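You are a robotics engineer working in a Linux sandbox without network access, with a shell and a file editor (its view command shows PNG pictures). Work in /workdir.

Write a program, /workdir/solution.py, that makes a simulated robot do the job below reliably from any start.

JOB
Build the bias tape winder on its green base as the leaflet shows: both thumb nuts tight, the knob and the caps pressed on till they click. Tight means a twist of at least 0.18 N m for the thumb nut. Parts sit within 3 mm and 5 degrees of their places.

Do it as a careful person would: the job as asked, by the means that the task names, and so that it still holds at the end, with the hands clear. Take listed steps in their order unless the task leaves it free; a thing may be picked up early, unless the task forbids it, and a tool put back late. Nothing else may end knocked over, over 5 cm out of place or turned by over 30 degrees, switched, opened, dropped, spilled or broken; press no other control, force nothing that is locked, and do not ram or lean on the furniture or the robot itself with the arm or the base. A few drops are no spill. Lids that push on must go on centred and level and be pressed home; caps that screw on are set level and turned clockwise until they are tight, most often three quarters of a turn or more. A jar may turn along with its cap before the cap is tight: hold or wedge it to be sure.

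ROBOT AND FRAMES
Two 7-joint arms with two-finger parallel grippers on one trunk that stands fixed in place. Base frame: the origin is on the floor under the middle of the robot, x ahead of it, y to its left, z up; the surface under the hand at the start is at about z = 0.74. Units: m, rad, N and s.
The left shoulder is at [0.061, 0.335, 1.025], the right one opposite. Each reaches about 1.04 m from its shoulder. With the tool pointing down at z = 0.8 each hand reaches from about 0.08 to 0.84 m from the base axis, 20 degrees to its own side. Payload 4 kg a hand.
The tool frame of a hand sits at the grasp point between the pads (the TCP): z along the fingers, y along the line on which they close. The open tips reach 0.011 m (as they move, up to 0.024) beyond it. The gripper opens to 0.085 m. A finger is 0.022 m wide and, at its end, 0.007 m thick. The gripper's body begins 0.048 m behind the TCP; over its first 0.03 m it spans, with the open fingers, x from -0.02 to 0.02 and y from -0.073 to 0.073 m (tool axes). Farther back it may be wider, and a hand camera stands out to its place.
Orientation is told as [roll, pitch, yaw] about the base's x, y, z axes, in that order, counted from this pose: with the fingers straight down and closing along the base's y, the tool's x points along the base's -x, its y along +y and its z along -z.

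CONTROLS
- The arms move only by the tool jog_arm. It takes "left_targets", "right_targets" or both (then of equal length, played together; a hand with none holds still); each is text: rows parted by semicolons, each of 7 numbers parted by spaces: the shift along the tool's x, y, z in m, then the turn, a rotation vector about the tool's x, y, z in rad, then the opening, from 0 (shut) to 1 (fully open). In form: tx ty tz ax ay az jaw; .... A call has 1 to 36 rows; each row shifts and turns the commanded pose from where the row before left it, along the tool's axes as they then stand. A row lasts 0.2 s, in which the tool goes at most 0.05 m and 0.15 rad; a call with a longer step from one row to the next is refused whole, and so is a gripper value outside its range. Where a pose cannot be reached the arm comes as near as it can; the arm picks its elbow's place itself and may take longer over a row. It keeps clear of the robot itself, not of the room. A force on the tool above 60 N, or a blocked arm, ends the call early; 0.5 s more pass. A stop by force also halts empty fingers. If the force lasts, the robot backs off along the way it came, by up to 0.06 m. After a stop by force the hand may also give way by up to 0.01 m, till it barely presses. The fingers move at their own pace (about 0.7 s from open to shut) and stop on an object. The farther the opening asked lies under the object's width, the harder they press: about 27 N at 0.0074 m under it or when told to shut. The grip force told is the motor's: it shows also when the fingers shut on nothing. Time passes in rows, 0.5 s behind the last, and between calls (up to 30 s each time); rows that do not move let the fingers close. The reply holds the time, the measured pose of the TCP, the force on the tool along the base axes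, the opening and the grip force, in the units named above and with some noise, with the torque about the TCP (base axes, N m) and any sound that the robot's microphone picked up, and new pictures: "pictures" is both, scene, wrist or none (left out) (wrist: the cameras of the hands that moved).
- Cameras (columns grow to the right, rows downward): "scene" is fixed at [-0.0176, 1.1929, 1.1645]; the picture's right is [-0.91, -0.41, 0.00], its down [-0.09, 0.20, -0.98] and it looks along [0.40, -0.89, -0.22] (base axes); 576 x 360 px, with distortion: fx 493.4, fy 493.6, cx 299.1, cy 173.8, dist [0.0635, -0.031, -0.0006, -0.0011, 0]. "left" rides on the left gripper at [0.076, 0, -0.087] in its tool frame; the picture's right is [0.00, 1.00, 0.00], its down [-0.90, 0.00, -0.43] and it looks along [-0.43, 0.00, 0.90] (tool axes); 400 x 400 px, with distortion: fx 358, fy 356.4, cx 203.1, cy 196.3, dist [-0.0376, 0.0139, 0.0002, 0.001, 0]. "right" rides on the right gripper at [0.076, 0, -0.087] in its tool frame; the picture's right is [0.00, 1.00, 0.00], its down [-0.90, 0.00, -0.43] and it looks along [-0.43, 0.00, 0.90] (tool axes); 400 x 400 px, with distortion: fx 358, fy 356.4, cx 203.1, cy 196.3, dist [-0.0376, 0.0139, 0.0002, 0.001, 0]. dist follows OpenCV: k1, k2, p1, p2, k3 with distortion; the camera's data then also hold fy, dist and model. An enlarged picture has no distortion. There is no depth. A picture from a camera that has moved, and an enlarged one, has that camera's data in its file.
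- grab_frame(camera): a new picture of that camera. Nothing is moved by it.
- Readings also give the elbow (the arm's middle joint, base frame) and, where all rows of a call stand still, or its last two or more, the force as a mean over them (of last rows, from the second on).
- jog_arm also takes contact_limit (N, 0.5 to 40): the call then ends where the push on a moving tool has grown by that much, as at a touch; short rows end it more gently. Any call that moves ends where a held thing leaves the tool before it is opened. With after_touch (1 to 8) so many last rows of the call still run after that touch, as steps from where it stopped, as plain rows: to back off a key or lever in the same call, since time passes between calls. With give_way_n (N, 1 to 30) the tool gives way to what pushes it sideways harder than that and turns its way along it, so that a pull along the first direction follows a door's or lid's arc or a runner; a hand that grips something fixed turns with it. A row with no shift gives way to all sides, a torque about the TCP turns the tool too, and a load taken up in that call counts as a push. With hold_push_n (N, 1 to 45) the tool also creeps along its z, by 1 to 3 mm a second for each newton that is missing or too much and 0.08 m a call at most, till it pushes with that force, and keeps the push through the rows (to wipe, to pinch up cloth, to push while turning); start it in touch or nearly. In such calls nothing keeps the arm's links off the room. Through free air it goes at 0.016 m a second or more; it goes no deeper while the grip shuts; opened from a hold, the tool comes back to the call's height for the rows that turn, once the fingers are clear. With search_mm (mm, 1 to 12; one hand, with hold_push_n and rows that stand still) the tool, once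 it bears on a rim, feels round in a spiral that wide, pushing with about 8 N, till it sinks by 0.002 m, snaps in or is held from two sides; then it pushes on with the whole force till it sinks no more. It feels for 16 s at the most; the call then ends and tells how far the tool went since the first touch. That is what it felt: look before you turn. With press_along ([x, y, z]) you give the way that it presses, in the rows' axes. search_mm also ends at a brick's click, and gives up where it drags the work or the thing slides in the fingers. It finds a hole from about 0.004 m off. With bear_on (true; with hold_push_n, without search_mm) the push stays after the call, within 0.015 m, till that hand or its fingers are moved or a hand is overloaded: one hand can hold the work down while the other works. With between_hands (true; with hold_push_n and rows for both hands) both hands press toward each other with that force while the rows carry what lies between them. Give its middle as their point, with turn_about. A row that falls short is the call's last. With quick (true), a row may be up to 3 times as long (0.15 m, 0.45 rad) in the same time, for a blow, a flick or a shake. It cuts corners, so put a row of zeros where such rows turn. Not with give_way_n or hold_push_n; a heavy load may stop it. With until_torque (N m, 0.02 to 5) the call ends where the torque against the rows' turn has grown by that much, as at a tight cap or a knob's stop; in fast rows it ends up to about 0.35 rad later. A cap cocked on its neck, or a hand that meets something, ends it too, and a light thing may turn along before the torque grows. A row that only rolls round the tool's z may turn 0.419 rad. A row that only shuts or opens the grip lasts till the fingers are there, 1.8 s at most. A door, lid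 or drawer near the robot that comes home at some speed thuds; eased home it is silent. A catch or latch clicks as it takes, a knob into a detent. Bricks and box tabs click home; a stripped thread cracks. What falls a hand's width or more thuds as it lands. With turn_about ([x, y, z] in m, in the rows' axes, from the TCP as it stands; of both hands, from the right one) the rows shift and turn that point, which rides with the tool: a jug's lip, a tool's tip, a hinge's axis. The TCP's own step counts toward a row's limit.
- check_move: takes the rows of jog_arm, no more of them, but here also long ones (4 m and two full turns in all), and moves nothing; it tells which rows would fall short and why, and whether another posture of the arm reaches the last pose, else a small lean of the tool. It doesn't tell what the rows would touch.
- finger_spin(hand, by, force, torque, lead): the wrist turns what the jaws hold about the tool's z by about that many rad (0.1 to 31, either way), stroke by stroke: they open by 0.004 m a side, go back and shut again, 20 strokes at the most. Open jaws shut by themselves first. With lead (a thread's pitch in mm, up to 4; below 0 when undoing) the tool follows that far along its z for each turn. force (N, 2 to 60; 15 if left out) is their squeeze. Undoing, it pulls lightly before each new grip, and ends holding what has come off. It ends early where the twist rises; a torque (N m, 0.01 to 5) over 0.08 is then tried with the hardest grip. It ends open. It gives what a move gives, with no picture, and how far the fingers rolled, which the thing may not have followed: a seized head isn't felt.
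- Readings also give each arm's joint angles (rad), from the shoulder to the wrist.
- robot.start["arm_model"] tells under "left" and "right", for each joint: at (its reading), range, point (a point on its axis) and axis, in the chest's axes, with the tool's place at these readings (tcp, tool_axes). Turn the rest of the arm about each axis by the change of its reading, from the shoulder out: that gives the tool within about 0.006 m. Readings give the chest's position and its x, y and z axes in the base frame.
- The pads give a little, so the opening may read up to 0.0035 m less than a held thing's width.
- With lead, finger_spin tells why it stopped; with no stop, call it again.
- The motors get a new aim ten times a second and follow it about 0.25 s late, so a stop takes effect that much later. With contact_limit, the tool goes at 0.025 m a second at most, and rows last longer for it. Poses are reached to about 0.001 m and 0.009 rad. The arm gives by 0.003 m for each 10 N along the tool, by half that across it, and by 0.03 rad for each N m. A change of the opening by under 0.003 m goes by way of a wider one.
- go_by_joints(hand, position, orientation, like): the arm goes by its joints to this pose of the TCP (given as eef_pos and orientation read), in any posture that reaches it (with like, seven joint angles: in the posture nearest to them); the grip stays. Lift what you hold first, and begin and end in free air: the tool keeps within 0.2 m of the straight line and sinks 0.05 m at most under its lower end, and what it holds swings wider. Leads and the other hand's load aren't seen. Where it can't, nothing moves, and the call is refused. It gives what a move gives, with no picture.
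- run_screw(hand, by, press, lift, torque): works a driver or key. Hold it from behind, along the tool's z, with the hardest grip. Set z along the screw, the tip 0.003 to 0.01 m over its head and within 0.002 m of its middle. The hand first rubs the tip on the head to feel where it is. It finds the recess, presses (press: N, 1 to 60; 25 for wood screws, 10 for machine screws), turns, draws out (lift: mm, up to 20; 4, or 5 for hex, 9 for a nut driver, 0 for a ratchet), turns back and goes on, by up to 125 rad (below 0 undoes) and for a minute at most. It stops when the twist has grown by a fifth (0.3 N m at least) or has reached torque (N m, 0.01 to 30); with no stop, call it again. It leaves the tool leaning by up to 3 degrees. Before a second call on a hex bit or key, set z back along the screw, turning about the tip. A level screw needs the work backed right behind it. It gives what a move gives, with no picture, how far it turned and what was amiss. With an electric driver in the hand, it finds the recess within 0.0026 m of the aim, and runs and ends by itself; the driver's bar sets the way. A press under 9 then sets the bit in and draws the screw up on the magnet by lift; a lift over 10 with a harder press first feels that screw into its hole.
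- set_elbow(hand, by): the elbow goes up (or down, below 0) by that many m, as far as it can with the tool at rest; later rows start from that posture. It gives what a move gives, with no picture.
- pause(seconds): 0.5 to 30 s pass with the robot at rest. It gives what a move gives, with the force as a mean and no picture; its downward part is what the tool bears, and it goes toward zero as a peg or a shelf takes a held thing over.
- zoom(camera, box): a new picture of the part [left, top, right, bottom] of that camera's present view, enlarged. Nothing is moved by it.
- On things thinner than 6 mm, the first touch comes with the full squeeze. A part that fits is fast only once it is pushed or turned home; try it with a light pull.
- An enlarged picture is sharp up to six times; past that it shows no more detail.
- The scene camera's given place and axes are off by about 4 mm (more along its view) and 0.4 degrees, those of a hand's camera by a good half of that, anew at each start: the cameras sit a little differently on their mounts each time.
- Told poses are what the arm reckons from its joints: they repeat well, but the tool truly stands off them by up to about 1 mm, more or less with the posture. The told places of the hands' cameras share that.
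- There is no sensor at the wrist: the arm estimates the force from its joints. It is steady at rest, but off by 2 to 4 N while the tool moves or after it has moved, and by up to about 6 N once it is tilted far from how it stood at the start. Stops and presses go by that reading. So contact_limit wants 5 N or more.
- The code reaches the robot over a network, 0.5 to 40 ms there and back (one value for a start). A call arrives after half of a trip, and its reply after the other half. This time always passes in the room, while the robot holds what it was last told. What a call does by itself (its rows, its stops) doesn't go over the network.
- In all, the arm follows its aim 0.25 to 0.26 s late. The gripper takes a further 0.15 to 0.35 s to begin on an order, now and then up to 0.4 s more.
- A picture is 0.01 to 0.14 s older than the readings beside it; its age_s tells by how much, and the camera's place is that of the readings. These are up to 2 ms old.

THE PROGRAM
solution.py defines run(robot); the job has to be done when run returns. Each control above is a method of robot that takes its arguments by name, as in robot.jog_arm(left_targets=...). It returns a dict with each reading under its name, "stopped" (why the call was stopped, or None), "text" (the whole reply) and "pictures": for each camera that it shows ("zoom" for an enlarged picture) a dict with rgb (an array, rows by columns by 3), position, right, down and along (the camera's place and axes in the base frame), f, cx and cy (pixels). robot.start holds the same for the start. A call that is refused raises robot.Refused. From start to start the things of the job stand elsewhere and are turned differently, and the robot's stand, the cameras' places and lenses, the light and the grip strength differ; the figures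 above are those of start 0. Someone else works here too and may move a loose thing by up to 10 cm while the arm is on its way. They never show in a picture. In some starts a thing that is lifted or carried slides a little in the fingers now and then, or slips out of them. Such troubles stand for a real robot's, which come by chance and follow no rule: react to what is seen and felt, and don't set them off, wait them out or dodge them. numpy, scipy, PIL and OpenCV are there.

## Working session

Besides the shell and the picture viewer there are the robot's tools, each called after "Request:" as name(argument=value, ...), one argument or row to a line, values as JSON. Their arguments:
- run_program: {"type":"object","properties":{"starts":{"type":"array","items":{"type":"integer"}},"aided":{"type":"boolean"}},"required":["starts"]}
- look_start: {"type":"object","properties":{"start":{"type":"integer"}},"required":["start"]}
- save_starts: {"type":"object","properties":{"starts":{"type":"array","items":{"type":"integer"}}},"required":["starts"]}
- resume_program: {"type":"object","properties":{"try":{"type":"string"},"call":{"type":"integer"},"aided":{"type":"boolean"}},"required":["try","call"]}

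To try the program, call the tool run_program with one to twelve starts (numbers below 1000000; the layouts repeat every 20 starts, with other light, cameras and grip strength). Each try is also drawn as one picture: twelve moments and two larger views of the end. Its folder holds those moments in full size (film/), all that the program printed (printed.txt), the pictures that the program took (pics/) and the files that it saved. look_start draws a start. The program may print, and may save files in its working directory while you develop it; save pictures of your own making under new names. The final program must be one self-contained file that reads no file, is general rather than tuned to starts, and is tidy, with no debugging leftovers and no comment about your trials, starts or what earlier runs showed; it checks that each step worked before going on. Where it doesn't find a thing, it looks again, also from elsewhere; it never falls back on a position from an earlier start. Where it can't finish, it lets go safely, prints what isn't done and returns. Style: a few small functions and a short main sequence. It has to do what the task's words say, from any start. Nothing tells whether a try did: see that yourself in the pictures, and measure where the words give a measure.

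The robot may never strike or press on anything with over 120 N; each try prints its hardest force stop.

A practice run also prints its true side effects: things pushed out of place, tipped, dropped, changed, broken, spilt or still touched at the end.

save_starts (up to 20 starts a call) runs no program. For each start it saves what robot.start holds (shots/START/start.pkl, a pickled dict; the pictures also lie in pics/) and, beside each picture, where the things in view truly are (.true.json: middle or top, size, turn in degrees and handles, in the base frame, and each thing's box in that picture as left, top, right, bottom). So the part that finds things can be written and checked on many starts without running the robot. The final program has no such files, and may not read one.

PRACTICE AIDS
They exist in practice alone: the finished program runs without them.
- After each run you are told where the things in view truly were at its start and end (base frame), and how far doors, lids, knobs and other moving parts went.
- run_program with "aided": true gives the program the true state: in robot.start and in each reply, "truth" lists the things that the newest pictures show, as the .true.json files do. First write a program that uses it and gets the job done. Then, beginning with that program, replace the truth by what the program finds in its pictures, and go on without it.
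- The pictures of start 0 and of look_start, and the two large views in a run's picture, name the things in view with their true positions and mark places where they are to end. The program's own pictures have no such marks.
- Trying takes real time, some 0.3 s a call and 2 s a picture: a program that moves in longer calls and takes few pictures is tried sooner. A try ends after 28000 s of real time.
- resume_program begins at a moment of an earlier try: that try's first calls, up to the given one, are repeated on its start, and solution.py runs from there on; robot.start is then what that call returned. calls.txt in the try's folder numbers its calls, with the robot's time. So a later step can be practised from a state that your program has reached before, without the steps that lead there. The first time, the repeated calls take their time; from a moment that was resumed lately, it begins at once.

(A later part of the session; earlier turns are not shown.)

```bash
cd /workdir && cat src/p6*.py; cat hooks.py exp.py t25.py ed.py build.sh
```

```text
# ---------------------------------------------------------------- choosing grips

PALM = 0.048          # from the TCP
FINGER_ROOM = 0.011   # how much wider than a part the fingers open
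HOPELESS = 9          # the cost from which a plan is not worth trying
BODY_BOXES = [((-21, 21), (-45, 45), (48, 80)), ((-40, 40), (-45, 45), (78, 150)), ((-70, 70), (-70, 70), (150, 360)),
              ((-98, -20), (-22, 22), (68, 150))]
BODY_CORNERS = np.array([corner for box in BODY_BOXES for corner in product(*box)]) * MM


@dataclass
class Plan:
    cost: float
    arm: Arm
    part: Thing
    width: float
    grip: np.ndarray      # the pose of the hand in the part's axes
    goal: np.ndarray      # the pose of the part in the base's axes
    drop: float           # how far over the goal the part is let go


def every_way(count=24):
    return [pose(yaw=way * TURN / count) for way in range(count)]


def top_grips(kind, leans=(0, -0.2, 0.2, -0.4, 0.4, 0.6)):
    """The cost, the width and the pose of the hand in the part's axes for each way to hold it from above."""
    for handle, lean in product(kind.handles, leans):
        tips = pose(handle.x * MM, 0, (handle.tip + 11 * abs(np.sin(lean))) * MM)
        hand = pose(pitch=lean) @ pose(z=tip_depth(handle.width * MM))
        for way in every_way(handle.ways):
            yield handle.cost + 4 * abs(lean), handle.width * MM, tips @ way @ hand


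def side_grips(kind):
    """Likewise for the ways to hold it by its waist, from any side."""
    handle = kind.handles[-1]
    waist = pose(handle.x * MM, 0, handle.waist * MM)
    for lean, across in product(np.arange(-2.8, 2.85, 0.1), (-6, -3, 0, 3, 6)) if handle.waist else ():
        hand = pose(pitch=lean) @ pose(across * MM, 0, tip_depth(handle.width * MM) - 3 * MM)
        for way in every_way():
            yield 2 + abs(across) / 6, handle.width * MM, waist @ way @ hand


def pinches(part):
    """Likewise for the ways to pinch it from straight above, however it lies, across its centre of mass."""
    shape = part.kind.shape
    centre = pose(*apply(part.place, shape.body.mean(0)), yaw=yaw_of(part.place))
    for way in every_way():
        points = apply(inv(centre @ way) @ part.place, np.r_[shape.corners, shape.cloud])
        tip = max(points[:, 2].min() + 2 * MM, points[:, 2].max() - 40 * MM)
        points = points[(np.abs(points[:, 0]) < 11 * MM) & (points[:, 2] > tip)]
        if len(points):
            left, right = (points[y > y.max() - 0.7 * MM].mean(0) for y in (points[:, 1], -points[:, 1]))
            width, slant = (left - right)[1], np.arccos(unit(left - right)[1])
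            if width < FULL_GAP - FINGER_ROOM and slant < 0.6:
                yield 3 + 4 * slant, width, inv(part.place) @ centre @ way @ pose(0, (left + right)[1] / 2, tip + tip_depth(width))


def hand_boxes(gap):
    return np.array(finger_boxes(gap) + BODY_BOXES) * MM


def room(boxes, place, cloud):
    """How far the boxes, in this pose, keep from the cloud of points."""
    local = apply(inv(place), cloud)
    local = local[np.all(np.abs(local) < np.abs(boxes).max((0, 2)) + 0.03, axis=1)][:, None]
    return np.maximum(boxes[..., 0] - local, local - boxes[..., 1]).max(2).min(initial=1)


def effort_among(things, part):
    """A function that tells how hard it is for an arm to have its hand in a pose among the things round the part."""
    clouds, known = [thing.cloud for thing in things if thing is not part], {}

    def effort(arm, hand, gap):
        strain = max(arm.strain(hand), arm.strain(aloft(hand)))
        if strain > 1.2 or arm.cramped(hand):
            return np.inf
        key = (hand.round(4) + 0).tobytes(), gap
        if key not in known:
            over_table = apply(hand, BODY_CORNERS)[:, 2].min() - TABLE_Z - 0.012
            rooms = np.array([over_table] + [room(hand_boxes(gap), hand, cloud) for cloud in clouds])
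            known[key] = 3 * np.exp(-rooms / (3 * MM)).sum()
        return strain + known[key] + 0.1 * arm.parked

    return effort


def overhang(kind, place, grip, width):
    """How far the fingertips reach below the part; infinite where the hand would lie too flat."""
    hand = place @ grip
    if hand[2, 2] < 0.3 or abs(hand[2, 1]) > 0.25:
        return np.inf
    tips = apply(hand, list(product((-0.011, 0.011), (-width / 2, width / 2), [-tip_depth(width)])))
    return max(0, apply(place, kind.shape.corners)[:, 2].min() - tips[:, 2].min() + 0.9 * MM)


def repeats(arm, hand):
    """How often the hand has gone for a part in much this pose: a part that is still there wants another grip."""
    return sum(apart(hand, other) < 0.015 and abs(hand[:3, 1] @ other[:3, 1]) > 0.8 for other in arm.tried)


def ways_to_pick(arms, effort, part, grips):
    """The cost, the arm, the width and the grip of each way to pick the part up, the easiest first."""
    ways = [(cost + effort(arm, part.place @ grip, width + FINGER_ROOM) + repeats(arm, part.place @ grip), arm, width, grip)
            for cost, width, grip in grips if not overhang(part.kind, part.place, grip, width) for arm in arms]
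    return sorted((way for way in ways if way[0] < HOPELESS), key=lambda way: way[0])


def best_plan(kit, effort, part, picks, goals, pin=0.0):
    """The easiest way for one hand to take the part to one of the goals, or None.

    The palm has to stay over a pin that stands so high in the goal.
    """
    limit, best = HOPELESS, None
    for cost, arm, width, grip in picks:
        for goal in goals if cost < limit else ():
            below = overhang(part.kind, goal, grip, width)
            if below < 8 * MM:
                drop = max(below, pin + 4 * MM - (goal @ grip - goal)[2, 3] - PALM)
                hand = raised(kit @ goal @ grip, drop)
                twist = abs(arm.polar(hand) - arm.polar(part.place @ grip))[5]
                total = cost + effort(arm, hand, width + FINGER_ROOM) + below / (3 * MM) + twist / 20
                if total < limit:
                    limit, best = total, Plan(total, arm, part, width, grip, goal, drop)
    return best


def plan_to_seat(arms, things, part, seat, goal):
    effort = effort_among(things, part)
    picks = ways_to_pick(arms, effort, part, top_grips(part.kind))
    goals = [goal @ way for way in every_way(part.kind.symmetry or 24)]
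    return best_plan(things[0].place, effort, part, picks, goals, 0 if seat.kind is PLATE else (seat.gates[0] - seat.foot) * MM)


def free_spots(things, part, turns):
    """For each free spot on the table, the roomy and near ones first, the goals in which the part fits there."""
    shape, back = part.kind.shape, inv(things[0].place)
    cloud = apply(back, np.concatenate([thing.cloud for thing in things if thing is not part]))
    spots = [(x, y) for x in np.arange(-0.35, 0.36, 0.05) for y in (-0.115, -0.06, 0, 0.06, 0.115, 0.16, 0.2)
             if abs(x) > 0.17 or abs(y) > 0.1]
    rooms = {spot: min(norm(cloud[:, :2] - spot, axis=1).min(), 0.065) for spot in spots}
    for spot in sorted(spots, key=lambda spot: norm(apply(back, part.middle)[:2] - spot) - 5 * rooms[spot]):
        goals = [set_on(shape, pose(*spot) @ turn @ pose(*-shape.middle), TABLE_Z - BASE_Z) for turn in turns]
        goals = [goal for goal in goals
                 if room(shape.box, goal, cloud) > 0.012 and apply(goal, shape.cloud)[:, 1].min() > TABLE_TOP[0][1]]
        if goals:
            yield goals


def plan_detour(arms, things, part):
    """A way to stand the part on a free spot; else to lay it there so that it can be stood up next; else just to move it."""
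    kind, effort = part.kind, effort_among(things, part)
    picks = ways_to_pick(arms, effort, part, [*top_grips(kind, (0, -0.3, 0.3, 0.6, 0.8)), *side_grips(kind), *pinches(part)])
    roomy = [(cost, arm, width, grip) for cost, arm, width, grip in picks if effort(arm, part.place @ grip, width + FINGER_ROOM) < 2]
    stood = [pose(roll=roll) @ way for roll in (0, np.pi)[:1 + kind.reversible] for way in every_way()]
    laid = [pose(roll=np.radians(tilt), yaw=yaw) @ way for tilt in kind.topples[:1]
            for yaw in np.linspace(-np.pi, 0, 5) for way in every_way(kind.symmetry or 24)]
    moved = [way @ nudged(part.place, -part.place[:3, 3]) for way in every_way()]
    for some_picks, turns in product((roomy, picks), (stood, laid, moved)):
        spots = list(islice(free_spots(things, part, turns), 14))
        for some_spots in spots[:2], spots[2::3]:
            plan = best_plan(things[0].place, effort, part, some_picks, sum(some_spots, []))
            if plan:
                return plan
    raise Trouble(f"no hand can get at the {kind.name}")

# ---- development hooks
import pickle, time, traceback, os
np.set_printoptions(precision=2,suppress=True,linewidth=170)
LOG=[]; TAG=['']; TR=open('trace.txt','w'); CALLS=[0]; CLOCK=[0]; TRUTH=[None]; T0=time.time()
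def six(T): return np.r_[T[:3,3]*1e3,Rotation.from_matrix(T[:3,:3]).as_euler('xyz',degrees=True)].round(1)
def log(*a): print('%4d %6.1f'%(CALLS[0],CLOCK[0]),*[('%.2f'%x if isinstance(x,(float,np.floating)) else x) for x in a],file=TR,flush=True)
class Spy:
    def __init__(s,r): s.r=r; s.start=r.start; s.Refused=r.Refused
    def __getattr__(s,n):
        f=getattr(s.r,n)
        def g(**k):
            CALLS[0]+=1
            try: o=f(**k)
            except s.Refused as e: log('  REFUSED',n,e); raise
            CLOCK[0]=o.get('clock',CLOCK[0])
            if 'truth' in o: TRUTH[0]=o['truth']
            ex=[l for l in o['text'].split('\n') if not l.startswith(('left_','right_','clock','chest','left joints','right joints','stops so','truth'))]
            if n not in('zoom','grab_frame','check_move') and (ex or o['stopped'] or (n=='go_by_joints' and CALLS[0]>3)):
                h=k.get('hand') or ('left' if 'left_targets' in k else 'right')
                log('  >',n,{a:b for a,b in k.items() if not a.endswith('targets') and a not in('like','position','orientation')},'z %.1f'%(o[h+'_eef_pos'][2]*1e3),'F',o[h+'_force'],'T',o[h+'_torque'],'gap',o[h+'_finger_gap']*1e3,o[h+'_finger_force'],' | '.join(ex).replace('the force on the tool changed by as much as was asked','CONTACT').replace("; the commanded pose now lies on the row's line, as far along as the tool got",'')[:400])
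            return o
        return g
_print=print
def print(*a,**k):
    if 'file' not in k: log('!!',*a)
    _print(*a,**k)
_look=Arm.look
def look_(self,*a,**k):
    v=_look(self,*a,**k)
    LOG.append(dict(tag=TAG[0]+'/'+traceback.extract_stack()[-2].name,arm=self.name,pose=self.pose,gap=self.gap,mount=self.mount,told=v.told,f=v.f,c=v.centre,rgb=v.rgb,clock=CLOCK[0],call=CALLS[0],kit=self.kit,held=self.held,truth=TRUTH[0],fits=[],things=[(t.kind.name,t.place) for t in BENCH[0].things]))
    v.index=len(LOG)-1
    return v
Arm.look=look_
def truth_near(l,n,c):
    T=[t for t in (l['truth'] or []) if (n in t['name'])]
    return min(T,key=lambda t:norm(c-t['centre'])) if T else None
_fit=fit
def fit(views,shape,guess,*a,**k):
    P=_fit(views,shape,guess,*a,**k); v=views[0]
    if traceback.extract_stack()[-2].name not in('spot','locate'):
        n=[n for n,s in SHAPES.items() if s is shape][0]; ag=v.agreement(shape,P); l=LOG[v.index]; l['fits'].append((n,guess,P))
        c=apply(P,shape.middle); t=truth_near(l,n,c)
        if l['held'] is not None: guess=l['pose']@l['held']
        log('  fit',v.index,l['tag'].split('/')[1],l['arm'][0],'agr %.2f'%ag,'d',np.r_[(P-guess)[:3,3]@l['pose'][:3,:3]*1e3,np.degrees(turn_of(P@inv(guess))@l['pose'][:3,:3])].round(1),*(('err',((c-t['centre'])@l['pose'][:3,:3]*1e3).round(1),'tilt',t['tilt']) if t else ()))
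    return P
_locate=locate
def locate(views,part):
    P=_locate(views,part); sh=part.kind.shape; c=apply(P,sh.middle); t=truth_near(LOG[-1],part.kind.name,c)
    for v in views: LOG[v.index]['fits'].append((part.kind.name,part.place,P))
    log('  locate',views[0].index,part.kind.name,'from',(part.middle*1e3).round(),'at',(c*1e3).round(),'tilt %.0f'%np.degrees(tilt_of(P)),'agr',np.array([v.agreement(sh,P) for v in views]),*(('err',((c-t['centre'])*1e3).round(1),'tilt',t['tilt']) if t else ()))
    return P
KINDS={k.name:k for k in (BASE,LEAFLET,FURNITURE)+BIG_KINDS+SMALL_KINDS}; ALLSEATS=list(SEATS); BENCH=[None]
def save_state(b,i):
    st=dict(i=i,calls=CALLS[0],things=[(t.kind.name,t.place,ALLSEATS.index(t.seat) if t.seat else None) for t in b.things],arms=[{k:v for k,v in vars(a).items() if k not in('robot','reply','lens')}|dict(lens={k:v for k,v in a.lens.items() if k!='rgb'}) for a in b.arms])
    STATES[CALLS[0]]=pickle.dumps(st)
STATES={}; RESUME=None; UNTIL=99
_Bench=Bench
def Bench(robot):
    if not RESUME: BENCH[0]=_Bench(robot); return BENCH[0]
    st=pickle.loads(pickle.load(open(f'/workdir/runs/{RESUME[0]}/states.pkl','rb'))[RESUME[1]]); b=_Bench.__new__(_Bench); b.arms=[]
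    for d in st['arms']:
        a=Arm.__new__(Arm); vars(a).update(d); a.robot=robot; b.arms.append(a)
    b.things=[Thing(KINDS[n],P,None if s is None else ALLSEATS[s]) for n,P,s in st['things']]; CALLS[0]=st['calls']; BENCH[0]=b
    return b
_goal_of=goal_of
def goal_of(b,seat):
    if traceback.extract_stack()[-2].name=='mount': save_state(b,ALLSEATS.index(seat)); log('  state')
    return _goal_of(b,seat)
_mount=mount
def mount(b,seat):
    i=ALLSEATS.index(seat)
    if i>=UNTIL: raise Trouble('until')
    TAG[0]=f'{i} {seat.kind.name}'; log('=====',i,seat.kind.name,'real %.0f'%(time.time()-T0))
    p=_mount(b,seat); log('mounted',seat.kind.name,six(inv(b.kit)@p.place)); return p
_sink=Arm.sink
def sink_(s,z,f): _sink(s,z,f); log('  sunk short',(s.pose[2,3]-z)*1e3,'F',s.reply[s.name+'_force'],'gap',s.gap*1e3,s.reply[s.name+'_finger_force'])
Arm.sink=sink_
_attempt=attempt
def attempt(b,p,seat):
    log('  plan' if seat else '  DETOUR',p.arm.name,p.cost,'leans',np.array([tilt_of(p.part.place@p.grip),tilt_of(p.goal@p.grip)]),'drop %.0f'%(p.drop*1e3),'at',six(p.part.place),'to',six(p.goal)); _attempt(b,p,seat)
_identify=identify
def identify(v,k,t): _identify(v,k,t); log('found',len(t)-3,[six(a.kit)[[0,1,5]] for a in BENCH[0].arms])
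_run=run; AFTER=lambda b:None
def run(robot):
    robot=Spy(robot)
    try:
        if RESUME:
            b=Bench(robot)
            for seat in ALLSEATS[sum(bool(t.seat) for t in b.things):UNTIL]:
                part=mount(b,seat)
                if seat.kind is NUT: tighten(b,part)
                if seat.kind in (KNOB,CAP): press_home(b,part)
        else: _run(robot)
        AFTER(BENCH[0])
    except Exception: log(traceback.format_exc()); _print(traceback.format_exc()[-500:])
    finally: pickle.dump(LOG,open('log.pkl','wb')); pickle.dump(STATES,open('states.pkl','wb'))
def AFTER(bench):
    for nut in [t for t in bench.things if t.kind is NUT and t.seat]:
        arm=reach_over(bench,nut,0.015,NUT_WIDTH+FINGER_ROOM); S=arm.kit@goal_of(bench,nut.seat); arm.look(nut.middle,0.02)
        ang=lambda:min([t for t in TRUTH[0] if 'nut' in t['name']],key=lambda t:norm(t['centre']-S[:3,3]))['yaw']
        hand=nudged(arm.aim,(S-arm.aim)[:3,3]+(0,0,6*MM+tip_depth(NUT_WIDTH))); arm.move(raised(hand,0.02),rest=2); arm.sink(hand[2,3],TOUCH)
        out=[ang()]
        for sq in (4,7.5,27):
            arm.set_opening(NUT_WIDTH-sq*MM); arm.jog([np.array((0,0,0,0,0,0.02))]*12); out.append((arm.grip_force,ang()))
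            arm.set_opening(NUT_WIDTH+8*MM); arm.jog([np.array((0,0,0,0,0,-0.24))])
        log('NUTTEST',out); let_go(arm)
    withdraw(bench)
# replan from the last saved state of runs
from dev import *
KINDS={k.name:k for k in (BASE,LEAFLET,FURNITURE)+BIG_KINDS+SMALL_KINDS}
def state(run,call=None):
    S=pickle.load(open(f'runs/{run}/states.pkl','rb')); st=pickle.loads(S[call or max(S)]); arms=[]
    for d in st['arms']:
        a=Arm.__new__(Arm); a.tried=[]; vars(a).update(d); arms.append(a)
    return arms,[Thing(KINDS[n],P,None if s is None else SEATS[s]) for n,P,s in st['things']],SEATS[st['i']]
if __name__=='__main__':
  for run in sys.argv[1:]:
    run,*c=run.split(':'); arms,th,seat=state(run,*map(int,c))
    for part in [t for t in th if t.kind is seat.kind and not t.seat]:
        if part.kind.reversible and part.place[2,2]<0: m=pose(*part.kind.shape.middle); part.place=part.place@m@pose(roll=np.pi)@inv(m)
        t0=time.time(); p=plan_to_seat(arms,th,part,seat,pose(*np.r_[seat.at or (-24,0),seat.foot]*MM)); w='direct'
        if not p:
            try: p=plan_detour(arms,th,part); w='detour'
            except Trouble: w='NONE'
        print(run,part.kind.name,six(inv(th[0].place)@part.place),w,'%.0fs'%(time.time()-t0),*((p.arm.name,round(p.cost,1),np.array([tilt_of(part.place@p.grip),tilt_of(p.goal@p.grip)]),round(p.width*1e3),round(p.drop*1e3),six(p.goal)) if p else ()),flush=True)
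def sub(f,a,b):
    f='/workdir/src/'+[n for n in __import__('os').listdir('/workdir/src') if n.startswith('p%s'%f)][0] if isinstance(f,int) else f
    s=open(f).read(); assert s.count(a)==1,(f,a,s.count(a)); open(f,'w').write(s.replace(a,b))
def between(f,a,b,new):
    g='/workdir/src/'+[n for n in __import__('os').listdir('/workdir/src') if n.startswith('p%s'%f)][0] if isinstance(f,int) else f
    s=open(g).read(); i=s.index(a); j=s.index(b,i) if b else len(s); open(g,'w').write(s[:i]+new+s[j:])
cat src/p*.py hooks.py exp.py > solution.py && python -c "
import ast;ast.parse(open('/workdir/solution.py').read())"
```

```bash
cd /workdir && cat src/p7*.py
```

```text
# ---------------------------------------------------------------- looking round

OVERVIEW = [(-0.07, 0.08), (-0.07, 0.33), (0.16, 0.33), (0.14, 0.08)]  # from the base, each arm to its own side


class Bench:
    """The arms and the things on the table, the base first."""

    def __init__(self, robot):
        self.arms = [Arm(robot, "left"), Arm(robot, "right")]
        self.things = []

    @property
    def kit(self):
        return self.things[0].place

    def loose(self, kind):
        return [thing for thing in self.things if thing.kind is kind and not thing.seat]

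    def mounted(self, kind):
        return next(thing for thing in self.things if thing.kind is kind and thing.seat)

    def arm_near(self, y):
        return self.arms[int(y < 0)]

    def screens(self, part):
        """The things that may stand in front of the part in a picture."""
        return [(thing.kind.shape, thing.place) for thing in self.things
                if thing is not part and thing.kind not in (LEAFLET, FURNITURE)
                and norm(thing.middle - part.middle) < thing.kind.shape.radius + part.kind.shape.radius + 0.03]

    def travel(self, arm, hand, gap=None):
        """Takes a hand to a pose, with the other one out of the way."""
        for other in self.arms:
            if other is not arm and not other.parked:
                other.travel(other.park)
        arm.travel(hand, gap)


def overview(bench, arm, x, y):
    """A picture of the table round a point, from high up."""
    hands = {lean: pose(x, y, TABLE_Z, yaw=arm.side * np.pi / 2) @ pose(roll=lean) @ pose(z=0.25, pitch=0.25)
             for lean in np.arange(-0.5, 0.51, 0.05)}
    bench.travel(arm, arm.easiest(hands), FULL_GAP)
    return arm.look()


def close_view(bench, part, twist):
    """An enlarged picture of where the part is thought to be, with the wrist turned so far."""
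    x, y, _ = part.middle
    arm = bench.arm_near(y)
    bearing = arm.polar(pose(x, y))[1]
    hands = {lean: aloft(pose(x, y, TABLE_Z, 0, lean, bearing + np.pi) @ pose(z=0.16, yaw=twist), TABLE_Z + 0.16)
             for lean in np.arange(-0.2, 0.61, 0.05)}
    bench.travel(arm, arm.easiest(hands), FULL_GAP)
    return arm.look(part.middle, part.kind.shape.radius + 0.03, bench.screens(part))


def find_base(bench):
    for arm in bench.arms:
        arm.unwind(arm.park)
    for x, y in product((0.48, 0.62, 0.36), (0.05, -0.2, 0.25)):
        view = overview(bench, bench.arm_near(y), x, y)
        agreement, place = max(spot(view, BASE, tinted(view, BASE), BASE_Z), key=lambda pair: pair[0], default=(0, None))
        if agreement > 0.35:
            bench.things += [Thing(BASE, place), Thing(FURNITURE, place)]
            return
    raise Trouble("the base is not to be seen")


def survey(bench):
    """Looks over the table with both cameras, checks their mounts against the base and finds the parts."""
    x, y, z = bench.kit[:3, 3]
    views = []
    for arm in bench.arms:
        high, low = [overview(bench, arm, x + dx, y + dy * arm.side) for dx, dy in OVERVIEW], []
        for yaw in (0, np.pi):
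            bench.travel(arm, pose(x, y, z + 0.16, yaw=yaw + 0.25 * arm.side))
            low.append(arm.look())
        arm.mount, arm.kit = fit_mount([high[0], high[-1], *low], BASE.shape, bench.kit)
        for view in high + low:
            view.camera = view.told @ arm.mount
        if min(view.agreement(BASE.shape, arm.kit) for view in low) < 0.3:
            raise Trouble(f"the pictures of the {arm.name} camera do not agree on the base")
        bench.things[0].place = arm.kit
        views += high
    identify(views, bench.kit, bench.things)
    for seat in SEATS:
        if missing(seat.kind, bench.things):
            look_for(bench, seat.kind, bench.kit[:2, 3])


def examine(bench, part):
    """Looks from three sides for a part near where it is expected; adds it to the things if it is there."""
    views = [close_view(bench, part, twist) for twist in (-2, 0, 2)]
    found = Thing(part.kind, locate(views, part))
    agreements = [view.agreement(part.kind.shape, found.place) for view in views]
    there = np.mean(agreements) > 0.42 and min(agreements) > 0.2 and not clashes(found, bench.things)
    if there:
        bench.things.append(found)
    return there


def look_for(bench, kind, near):
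    """Looks for a missing part, first round a point and then all over the table."""
    kit, things, examined = bench.kit, bench.things, []
    grid = [kit[:2, 3] + step for step in product((-0.11, 0.04, 0.19), (-0.38, -0.22, -0.05, 0.05, 0.22, 0.38))]
    for x, y in [near, *sorted(grid, key=lambda point: norm(point - near))]:
        view = overview(bench, bench.arm_near(y), x, y)
        masks = [mask for known in (things, things[1:]) for mask in tinted(view, kind, unexplained(view, kit, known))]
        found = spot(view, kind, masks + [stray_edges(view, kit, things)], topples=kind.topples)
        likely = []
        for agreement, place in sorted(found, key=lambda pair: -pair[0]):
            part = Thing(kind, place)
            looks = sum(norm(other.middle - part.middle) < 0.015 for other in examined)
            if agreement > 0.2 and looks < 2 and not clashes(part, likely):
                likely.append(part)
        if any(examine(bench, part) for part in likely[:3]):
            return
        examined += likely[:3]
    raise Trouble(f"a {kind.name} is not to be found")


def find_again(bench, part):
    bench.things.remove(part)
    if not examine(bench, part):
        look_for(bench, part.kind, part.middle[:2])


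def inspect(bench, arm, part, reach, heights=(0,), leeway=ON_LEVEL):
    """Brings the part's pose up to date from a close picture; tells whether the picture shows it."""
    kind = part.kind
    view = arm.look(part.middle + (0, 0, np.mean(heights)), kind.shape.radius + reach + np.ptp(heights) / 3,
                    bench.screens(part))
    guesses = [raised(spun, height) for height in heights
               for spun in (spins(kind, part.place) if kind.symmetry > 1 and len(heights) == 1 else [part.place])]
    place = in_phase(view, kind, fit([view], kind.shape, search(view, kind.shape, guesses, reach), leeway))
    shows = view.agreement(kind.shape, place) > 0.4
    if shows:
        part.place = place
    return shows


def reach_over(bench, part, height, gap):
    """Takes the handier arm's fingertips to a height over the top of a mounted part, and returns that arm."""
    effort = effort_among(bench.things, part)
    x, y, z = part.place[:3, 3] + (0, 0, part.kind.shape.high[2] + tip_depth(gap))
    ways = [(arm, pose(x, y, z, yaw=yaw_of(arm.aim) + turn), abs(turn) / 20)
            for arm in bench.arms for turn in np.arange(-6, 6) * TURN / 12]
    arm, hand, _ = min(ways, key=lambda way: effort(way[0], way[1], gap) + way[2])
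    bench.travel(arm, raised(hand, height), gap)
    return arm


# ---------------------------------------------------------------- handling parts

TOUCH = 9          # N
LIFT = 0.05        # clears every loose part, wherever it has been put
CLEARANCE = 0.015
NUDGES = [(0, 0), (0, 0), (1.5, 0), (-1.5, 0), (0, 1.5), (0, -1.5), (3, 0), (-3, 0)]  # mm


def approach(bench, plan):
    """Takes the open hand over the part; tells whether the part lies as the plan has it."""
    part, expected = plan.part, plan.part.place
    plan.arm.tried.append(part.place @ plan.grip)
    try:
        bench.travel(plan.arm, raised(part.place @ plan.grip, LIFT), plan.width + FINGER_ROOM)
    except Trouble as trouble:
        print(f"{trouble}; trying another way")
        return False
    if not inspect(bench, plan.arm, part, 8 * MM):
        raise Lost(f"the {part.kind.name} is not where it was")
    return apart(part.place, expected) < 5 * MM and norm(turn_of(inv(expected) @ part.place)) < 0.12


def grasp(plan):
    arm, part = plan.arm, plan.part
    hand = part.place @ plan.grip
    arm.move(raised(hand, LIFT - 5 * MM), hand, step=0.005, rest=1, contact_limit=TOUCH)
    if apart(arm.pose, hand) > 3 * MM:
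        raise Lost(f"the fingers met something at the {part.kind.name}")
    arm.set_opening(plan.width - part.kind.squeeze * MM)
    if abs(arm.gap - plan.width) > 4 * MM or arm.grip_force < 1:
        raise Lost(f"the fingers missed the {part.kind.name}")
    arm.held = inv(arm.pose) @ part.place
    arm.held[1, 3] = inv(plan.grip)[1, 3]


def carry(bench, plan, place):
    """Takes the held part to a pose, rising as far as the things on the way demand."""
    arm, shape, hand = plan.arm, plan.part.kind.shape, place @ plan.grip
    cloud = np.concatenate([thing.cloud for thing in bench.things if thing is not plan.part])
    way = [raised(arm.aim, LIFT)]
    for stage in arm.arc(way[0], at_height(hand, way[0][2, 3]), 0.029, 0.13):
        stage = at_height(stage, way[-1][2, 3])
        while stage[2, 3] < 0.98 and min(room(shape.box, stage @ arm.held, cloud), room(hand_boxes(arm.gap), stage, cloud)) < CLEARANCE:
            stage = raised(stage, 4 * MM)
        way += [at_height(way[-1], stage[2, 3]), stage] if stage[2, 3] > way[-1][2, 3] + MM else [stage]
    if max(map(arm.strain, way)) > 2 or not arm.move(*way, hand, step=0.03, rest=2):
        arm.travel(hand)


def check_hold(arm, kind):
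    """Brings the pose of the part in the hand up to date from a picture."""
    place = arm.pose @ arm.held
    view = arm.look(apply(place, kind.shape.middle), kind.shape.radius + 8 * MM)
    place = search(view, kind.shape, [raised(place, slide) for slide in np.arange(-12, 8, 0.8) * MM], 0.8 * MM)
    place = fit([view], kind.shape, place, IN_HAND, FROM_AFAR, arm.pose)
    if view.agreement(kind.shape, place) < 0.3:
        raise Trouble(f"the {kind.name} does not sit in the fingers as it should")
    arm.held = inv(arm.pose) @ place


def hand_for(arm, kind, goal):
    """The pose of the hand that puts the held part at the goal."""
    if not kind.symmetry:
        goal = goal @ pose(yaw=yaw_of(inv(goal) @ arm.aim @ arm.held))
    return goal @ inv(arm.held)


def pass_gate(arm, kind, goal, gate, end):
    """Threads the held part over a pin that ends at the height gate over the goal, and on down to the height end."""
    for x, y in NUDGES:
        check_hold(arm, kind)
        hand = hand_for(arm, kind, nudged(goal, apply(pose(yaw=yaw_of(arm.aim)), (x * MM, y * MM, 0))))
        arm.move(raised(hand, gate + 5 * MM), step=0.004, rest=2)
        arm.sink(hand[2, 3] + end, TOUCH)
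        if arm.pose[2, 3] - hand[2, 3] < gate - 4 * MM:
            return
        arm.move(raised(arm.aim, 12 * MM), step=0.004, rest=2)
    raise Trouble(f"the {kind.name} does not go on")


def let_go(arm):
    arm.held = None
    arm.set_opening(arm.gap + FINGER_ROOM)
    arm.move(raised(arm.aim, 0.04), step=0.015, rest=2)


def insert(bench, plan, seat):
    """Puts the held part on its pin, and looks how far down it has gone."""
    arm, goal = plan.arm, plan.arm.kit @ plan.goal
    gates = (np.array(seat.gates) - seat.foot) * MM
    carry(bench, plan, raised(goal, gates[0] + CLEARANCE))
    for gate, end in zip(gates, [*gates[1:] + CLEARANCE, plan.drop]):
        pass_gate(arm, seat.kind, goal, gate, end)
    let_go(arm)
    plan.part.place = goal
    if not inspect(bench, arm, plan.part, 1 * MM, np.arange(0, gates[-1], MM)[:30], ON_PIN) or not sits(plan.part, goal):
        raise Lost(f"the {seat.kind.name} does not show in its place")


def set_down(bench, plan, place):
    """Puts the held part down on the table; it has to be looked at anew after that."""
    carry(bench, plan, raised(place, CLEARANCE))
    plan.arm.sink((place @ plan.grip)[2, 3], TOUCH)
    let_go(plan.arm)
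    plan.part.place = place


def attempt(bench, plan, seat):
    """Takes a part to its seat, or to a free spot if the seat is None. Whatever happens, the bench knows where it ends."""
    arm, part = plan.arm, plan.part
    try:
        if not approach(bench, plan):
            return
        grasp(plan)
        try:
            if seat:
                return insert(bench, plan, seat)
            set_down(bench, plan, raised(arm.kit @ plan.goal, plan.drop))
        except Trouble as trouble:
            print(f"{trouble}; putting it back")
            set_down(bench, plan, part.place)
    except Lost as loss:
        print(f"{loss}; looking for it")
        if arm.held is not None:
            part.place = set_on(part.kind.shape, arm.pose @ arm.held, BASE_Z)
        let_go(arm)
    find_again(bench, part)


def goal_of(bench, seat):
    """The seat's pose in the base's axes, in step with the part that drives it."""
    if not seat.driver:
        return pose(*np.r_[seat.at, seat.foot] * MM)
    driver = bench.mounted(seat.driver)
    inspect(bench, reach_over(bench, driver, 0.02, FULL_GAP), driver, 1.5 * MM)
    place = inv(bench.kit) @ driver.place
    x, y = np.array(seat.at) * MM if seat.at else apply(place, np.r_[CRANK_PIN, 0] * MM)[:2]
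    ahead = wrapped(yaw_of(place) - driver.seat.yaw, TURN / driver.kind.symmetry)
    return pose(x, y, seat.foot * MM, yaw=seat.yaw + seat.ratio * ahead)


def sits(part, goal):
    """Whether the part is on its pin and all the way down; a nut only as far as its thread lets it."""
    error = inv(goal) @ part.place
    return norm(error[:2, 3]) < 3 * MM and error[2, 3] < (10 if part.kind is NUT else 5) * MM and tilt_of(error) < 0.1


def mount(bench, seat):
    """Puts a part on the seat and returns it; begins anew where a step fails."""
    for _ in range(10):
        goal, parts = goal_of(bench, seat), bench.loose(seat.kind)
        plans = [plan_to_seat(bench.arms, bench.things, part, seat, goal) for part in parts]
        if all(plans):
            attempt(bench, min(plans, key=lambda plan: plan.cost - 300 * plan.part.place[2, 3]), seat)
        else:
            attempt(bench, plan_detour(bench.arms, bench.things, parts[plans.index(None)]), None)
        for part in bench.loose(seat.kind):
            if sits(part, bench.kit @ goal):
                part.seat = seat
                return part
    raise Trouble(f"the {seat.kind.name} could not be mounted")


# ---------------------------------------------------------------- fastening

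NUT_WIDTH = NUT.handles[0].width * MM
THREAD = 7.8 * MM            # how far a nut goes down its stud
LEAD = 1.25 * MM / TURN      # and how far with each rad
ROLL, STROKE = 0.4, 11       # rad in a row, rows in a stroke
FIRM = 21                    # N: such a grip slips on a nut only once it is tight, and spares the thread
TIGHT = 0.2                  # N m


def grip_firmly(arm):
    """Shuts the fingers on the nut till the grip is firm or as hard as it gets, and returns that opening."""
    for squeeze in (5 * MM, 8.5 * MM, 12 * MM, NUT_WIDTH):
        arm.set_opening(NUT_WIDTH - squeeze)
        if arm.grip_force > FIRM:
            break
    return arm.opening


def stroke(arm, firm, rows, lead):
    """Turns the nut clockwise, and the wrist back with open fingers; tells whether nothing stopped the hand."""
    for arm.opening, row in ((firm, (0, 0, lead * ROLL, 0, 0, ROLL)), (NUT_WIDTH + 8 * MM, (0, 0, 0, 0, 0, -ROLL))):
        if not arm.jog([STILL] + [row] * rows):
            return False
    return True


def feels_tight(arm):
    """Tries the nut with a hard grip; tells whether the twist rose far enough."""
    text = arm.note(arm.robot.finger_spin(hand=arm.name, by=0.6, force=30, torque=TIGHT))["text"]
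    arm.lose_aim()
    return "torque asked for" in text or any(float(twist) >= TIGHT for twist in re.findall(r"about ([\d.]+) N m", text))


def screw_down(arm, nut, seat):
    """Turns the nut down its stud; tells whether it feels tight. Feeling can ease it, so a short stroke comes last."""
    way = np.clip((nut.place - seat)[2, 3] + 1.5 * MM, MM, THREAD)
    hand = nudged(arm.aim, (seat - arm.aim)[:3, 3] + (0, 0, way + 5 * MM + tip_depth(NUT_WIDTH)))
    hand = arm.from_polar(*arm.polar(hand)[:5], STROKE * ROLL / 2)
    arm.move(raised(hand, 0.02), rest=2)
    arm.sink(hand[2, 3], TOUCH)
    firm = grip_firmly(arm)
    return (all(stroke(arm, firm, STROKE, LEAD) for _ in np.arange(0, way, STROKE * ROLL * LEAD))
            and any(feels_tight(arm) for _ in range(3)) and stroke(arm, firm, 5, 0))


def tighten(bench, nut):
    """Turns the nut till it feels tight and is seen to lie on the plate."""
    for _ in range(5):
        arm = reach_over(bench, nut, 0.015, NUT_WIDTH + FINGER_ROOM)
        seat = arm.kit @ goal_of(bench, nut.seat)
        tight = screw_down(arm, nut, seat)
        let_go(arm)
        nut.place = seat
        if inspect(bench, arm, nut, 1 * MM, np.arange(10) * MM, ON_PIN) and tight and apart(nut.place, seat) < 4 * MM:
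            return
    raise Trouble("a thumb nut does not get tight")


def press_home(bench, last):
    """Presses the knob and the caps with shut fingers, the one put on last first, till each has clicked in."""
    parts = [last] + [thing for thing in bench.things if thing.seat and thing.kind in (KNOB, CAP) and thing is not last]
    for force, part in product((20, 30, 40), parts):
        arm = reach_over(bench, part, 0.008, 0)
        above = arm.aim
        arm.move(raised(above, -0.007))
        arm.jog([STILL] * 6, hold_push_n=force)
        arm.lose_aim()
        arm.move(raised(above, 0.025), step=0.015, rest=2)
        if sum(hand.sounds.count("snap") - hand.sounds.count("pop") for hand in bench.arms) >= len(parts):
            return
    raise Trouble(f"the {last.kind.name} did not click in")


# ---------------------------------------------------------------- the job

def withdraw(bench):
    """Lets go of what the hands hold, as low as they can, and takes them out of the way."""
    for arm in bench.arms:
        try:
            if arm.held is not None:
                arm.sink(TABLE_Z, TOUCH)
                let_go(arm)
            arm.travel(arm.park)
        except (Trouble, Lost, arm.robot.Refused) as trouble:
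            print(trouble)


def run(robot):
    bench, done = Bench(robot), 0
    try:
        find_base(bench)
        survey(bench)
        for seat in SEATS:
            part = mount(bench, seat)
            if seat.kind is NUT:
                tighten(bench, part)
            if seat.kind in (KNOB, CAP):
                press_home(bench, part)
            done += 1
        print("the winder is built")
    except (Trouble, robot.Refused) as trouble:
        print(f"giving up: {trouble}")
        print("not done:", ", ".join(seat.kind.name for seat in SEATS[done:]))
    withdraw(bench)
```

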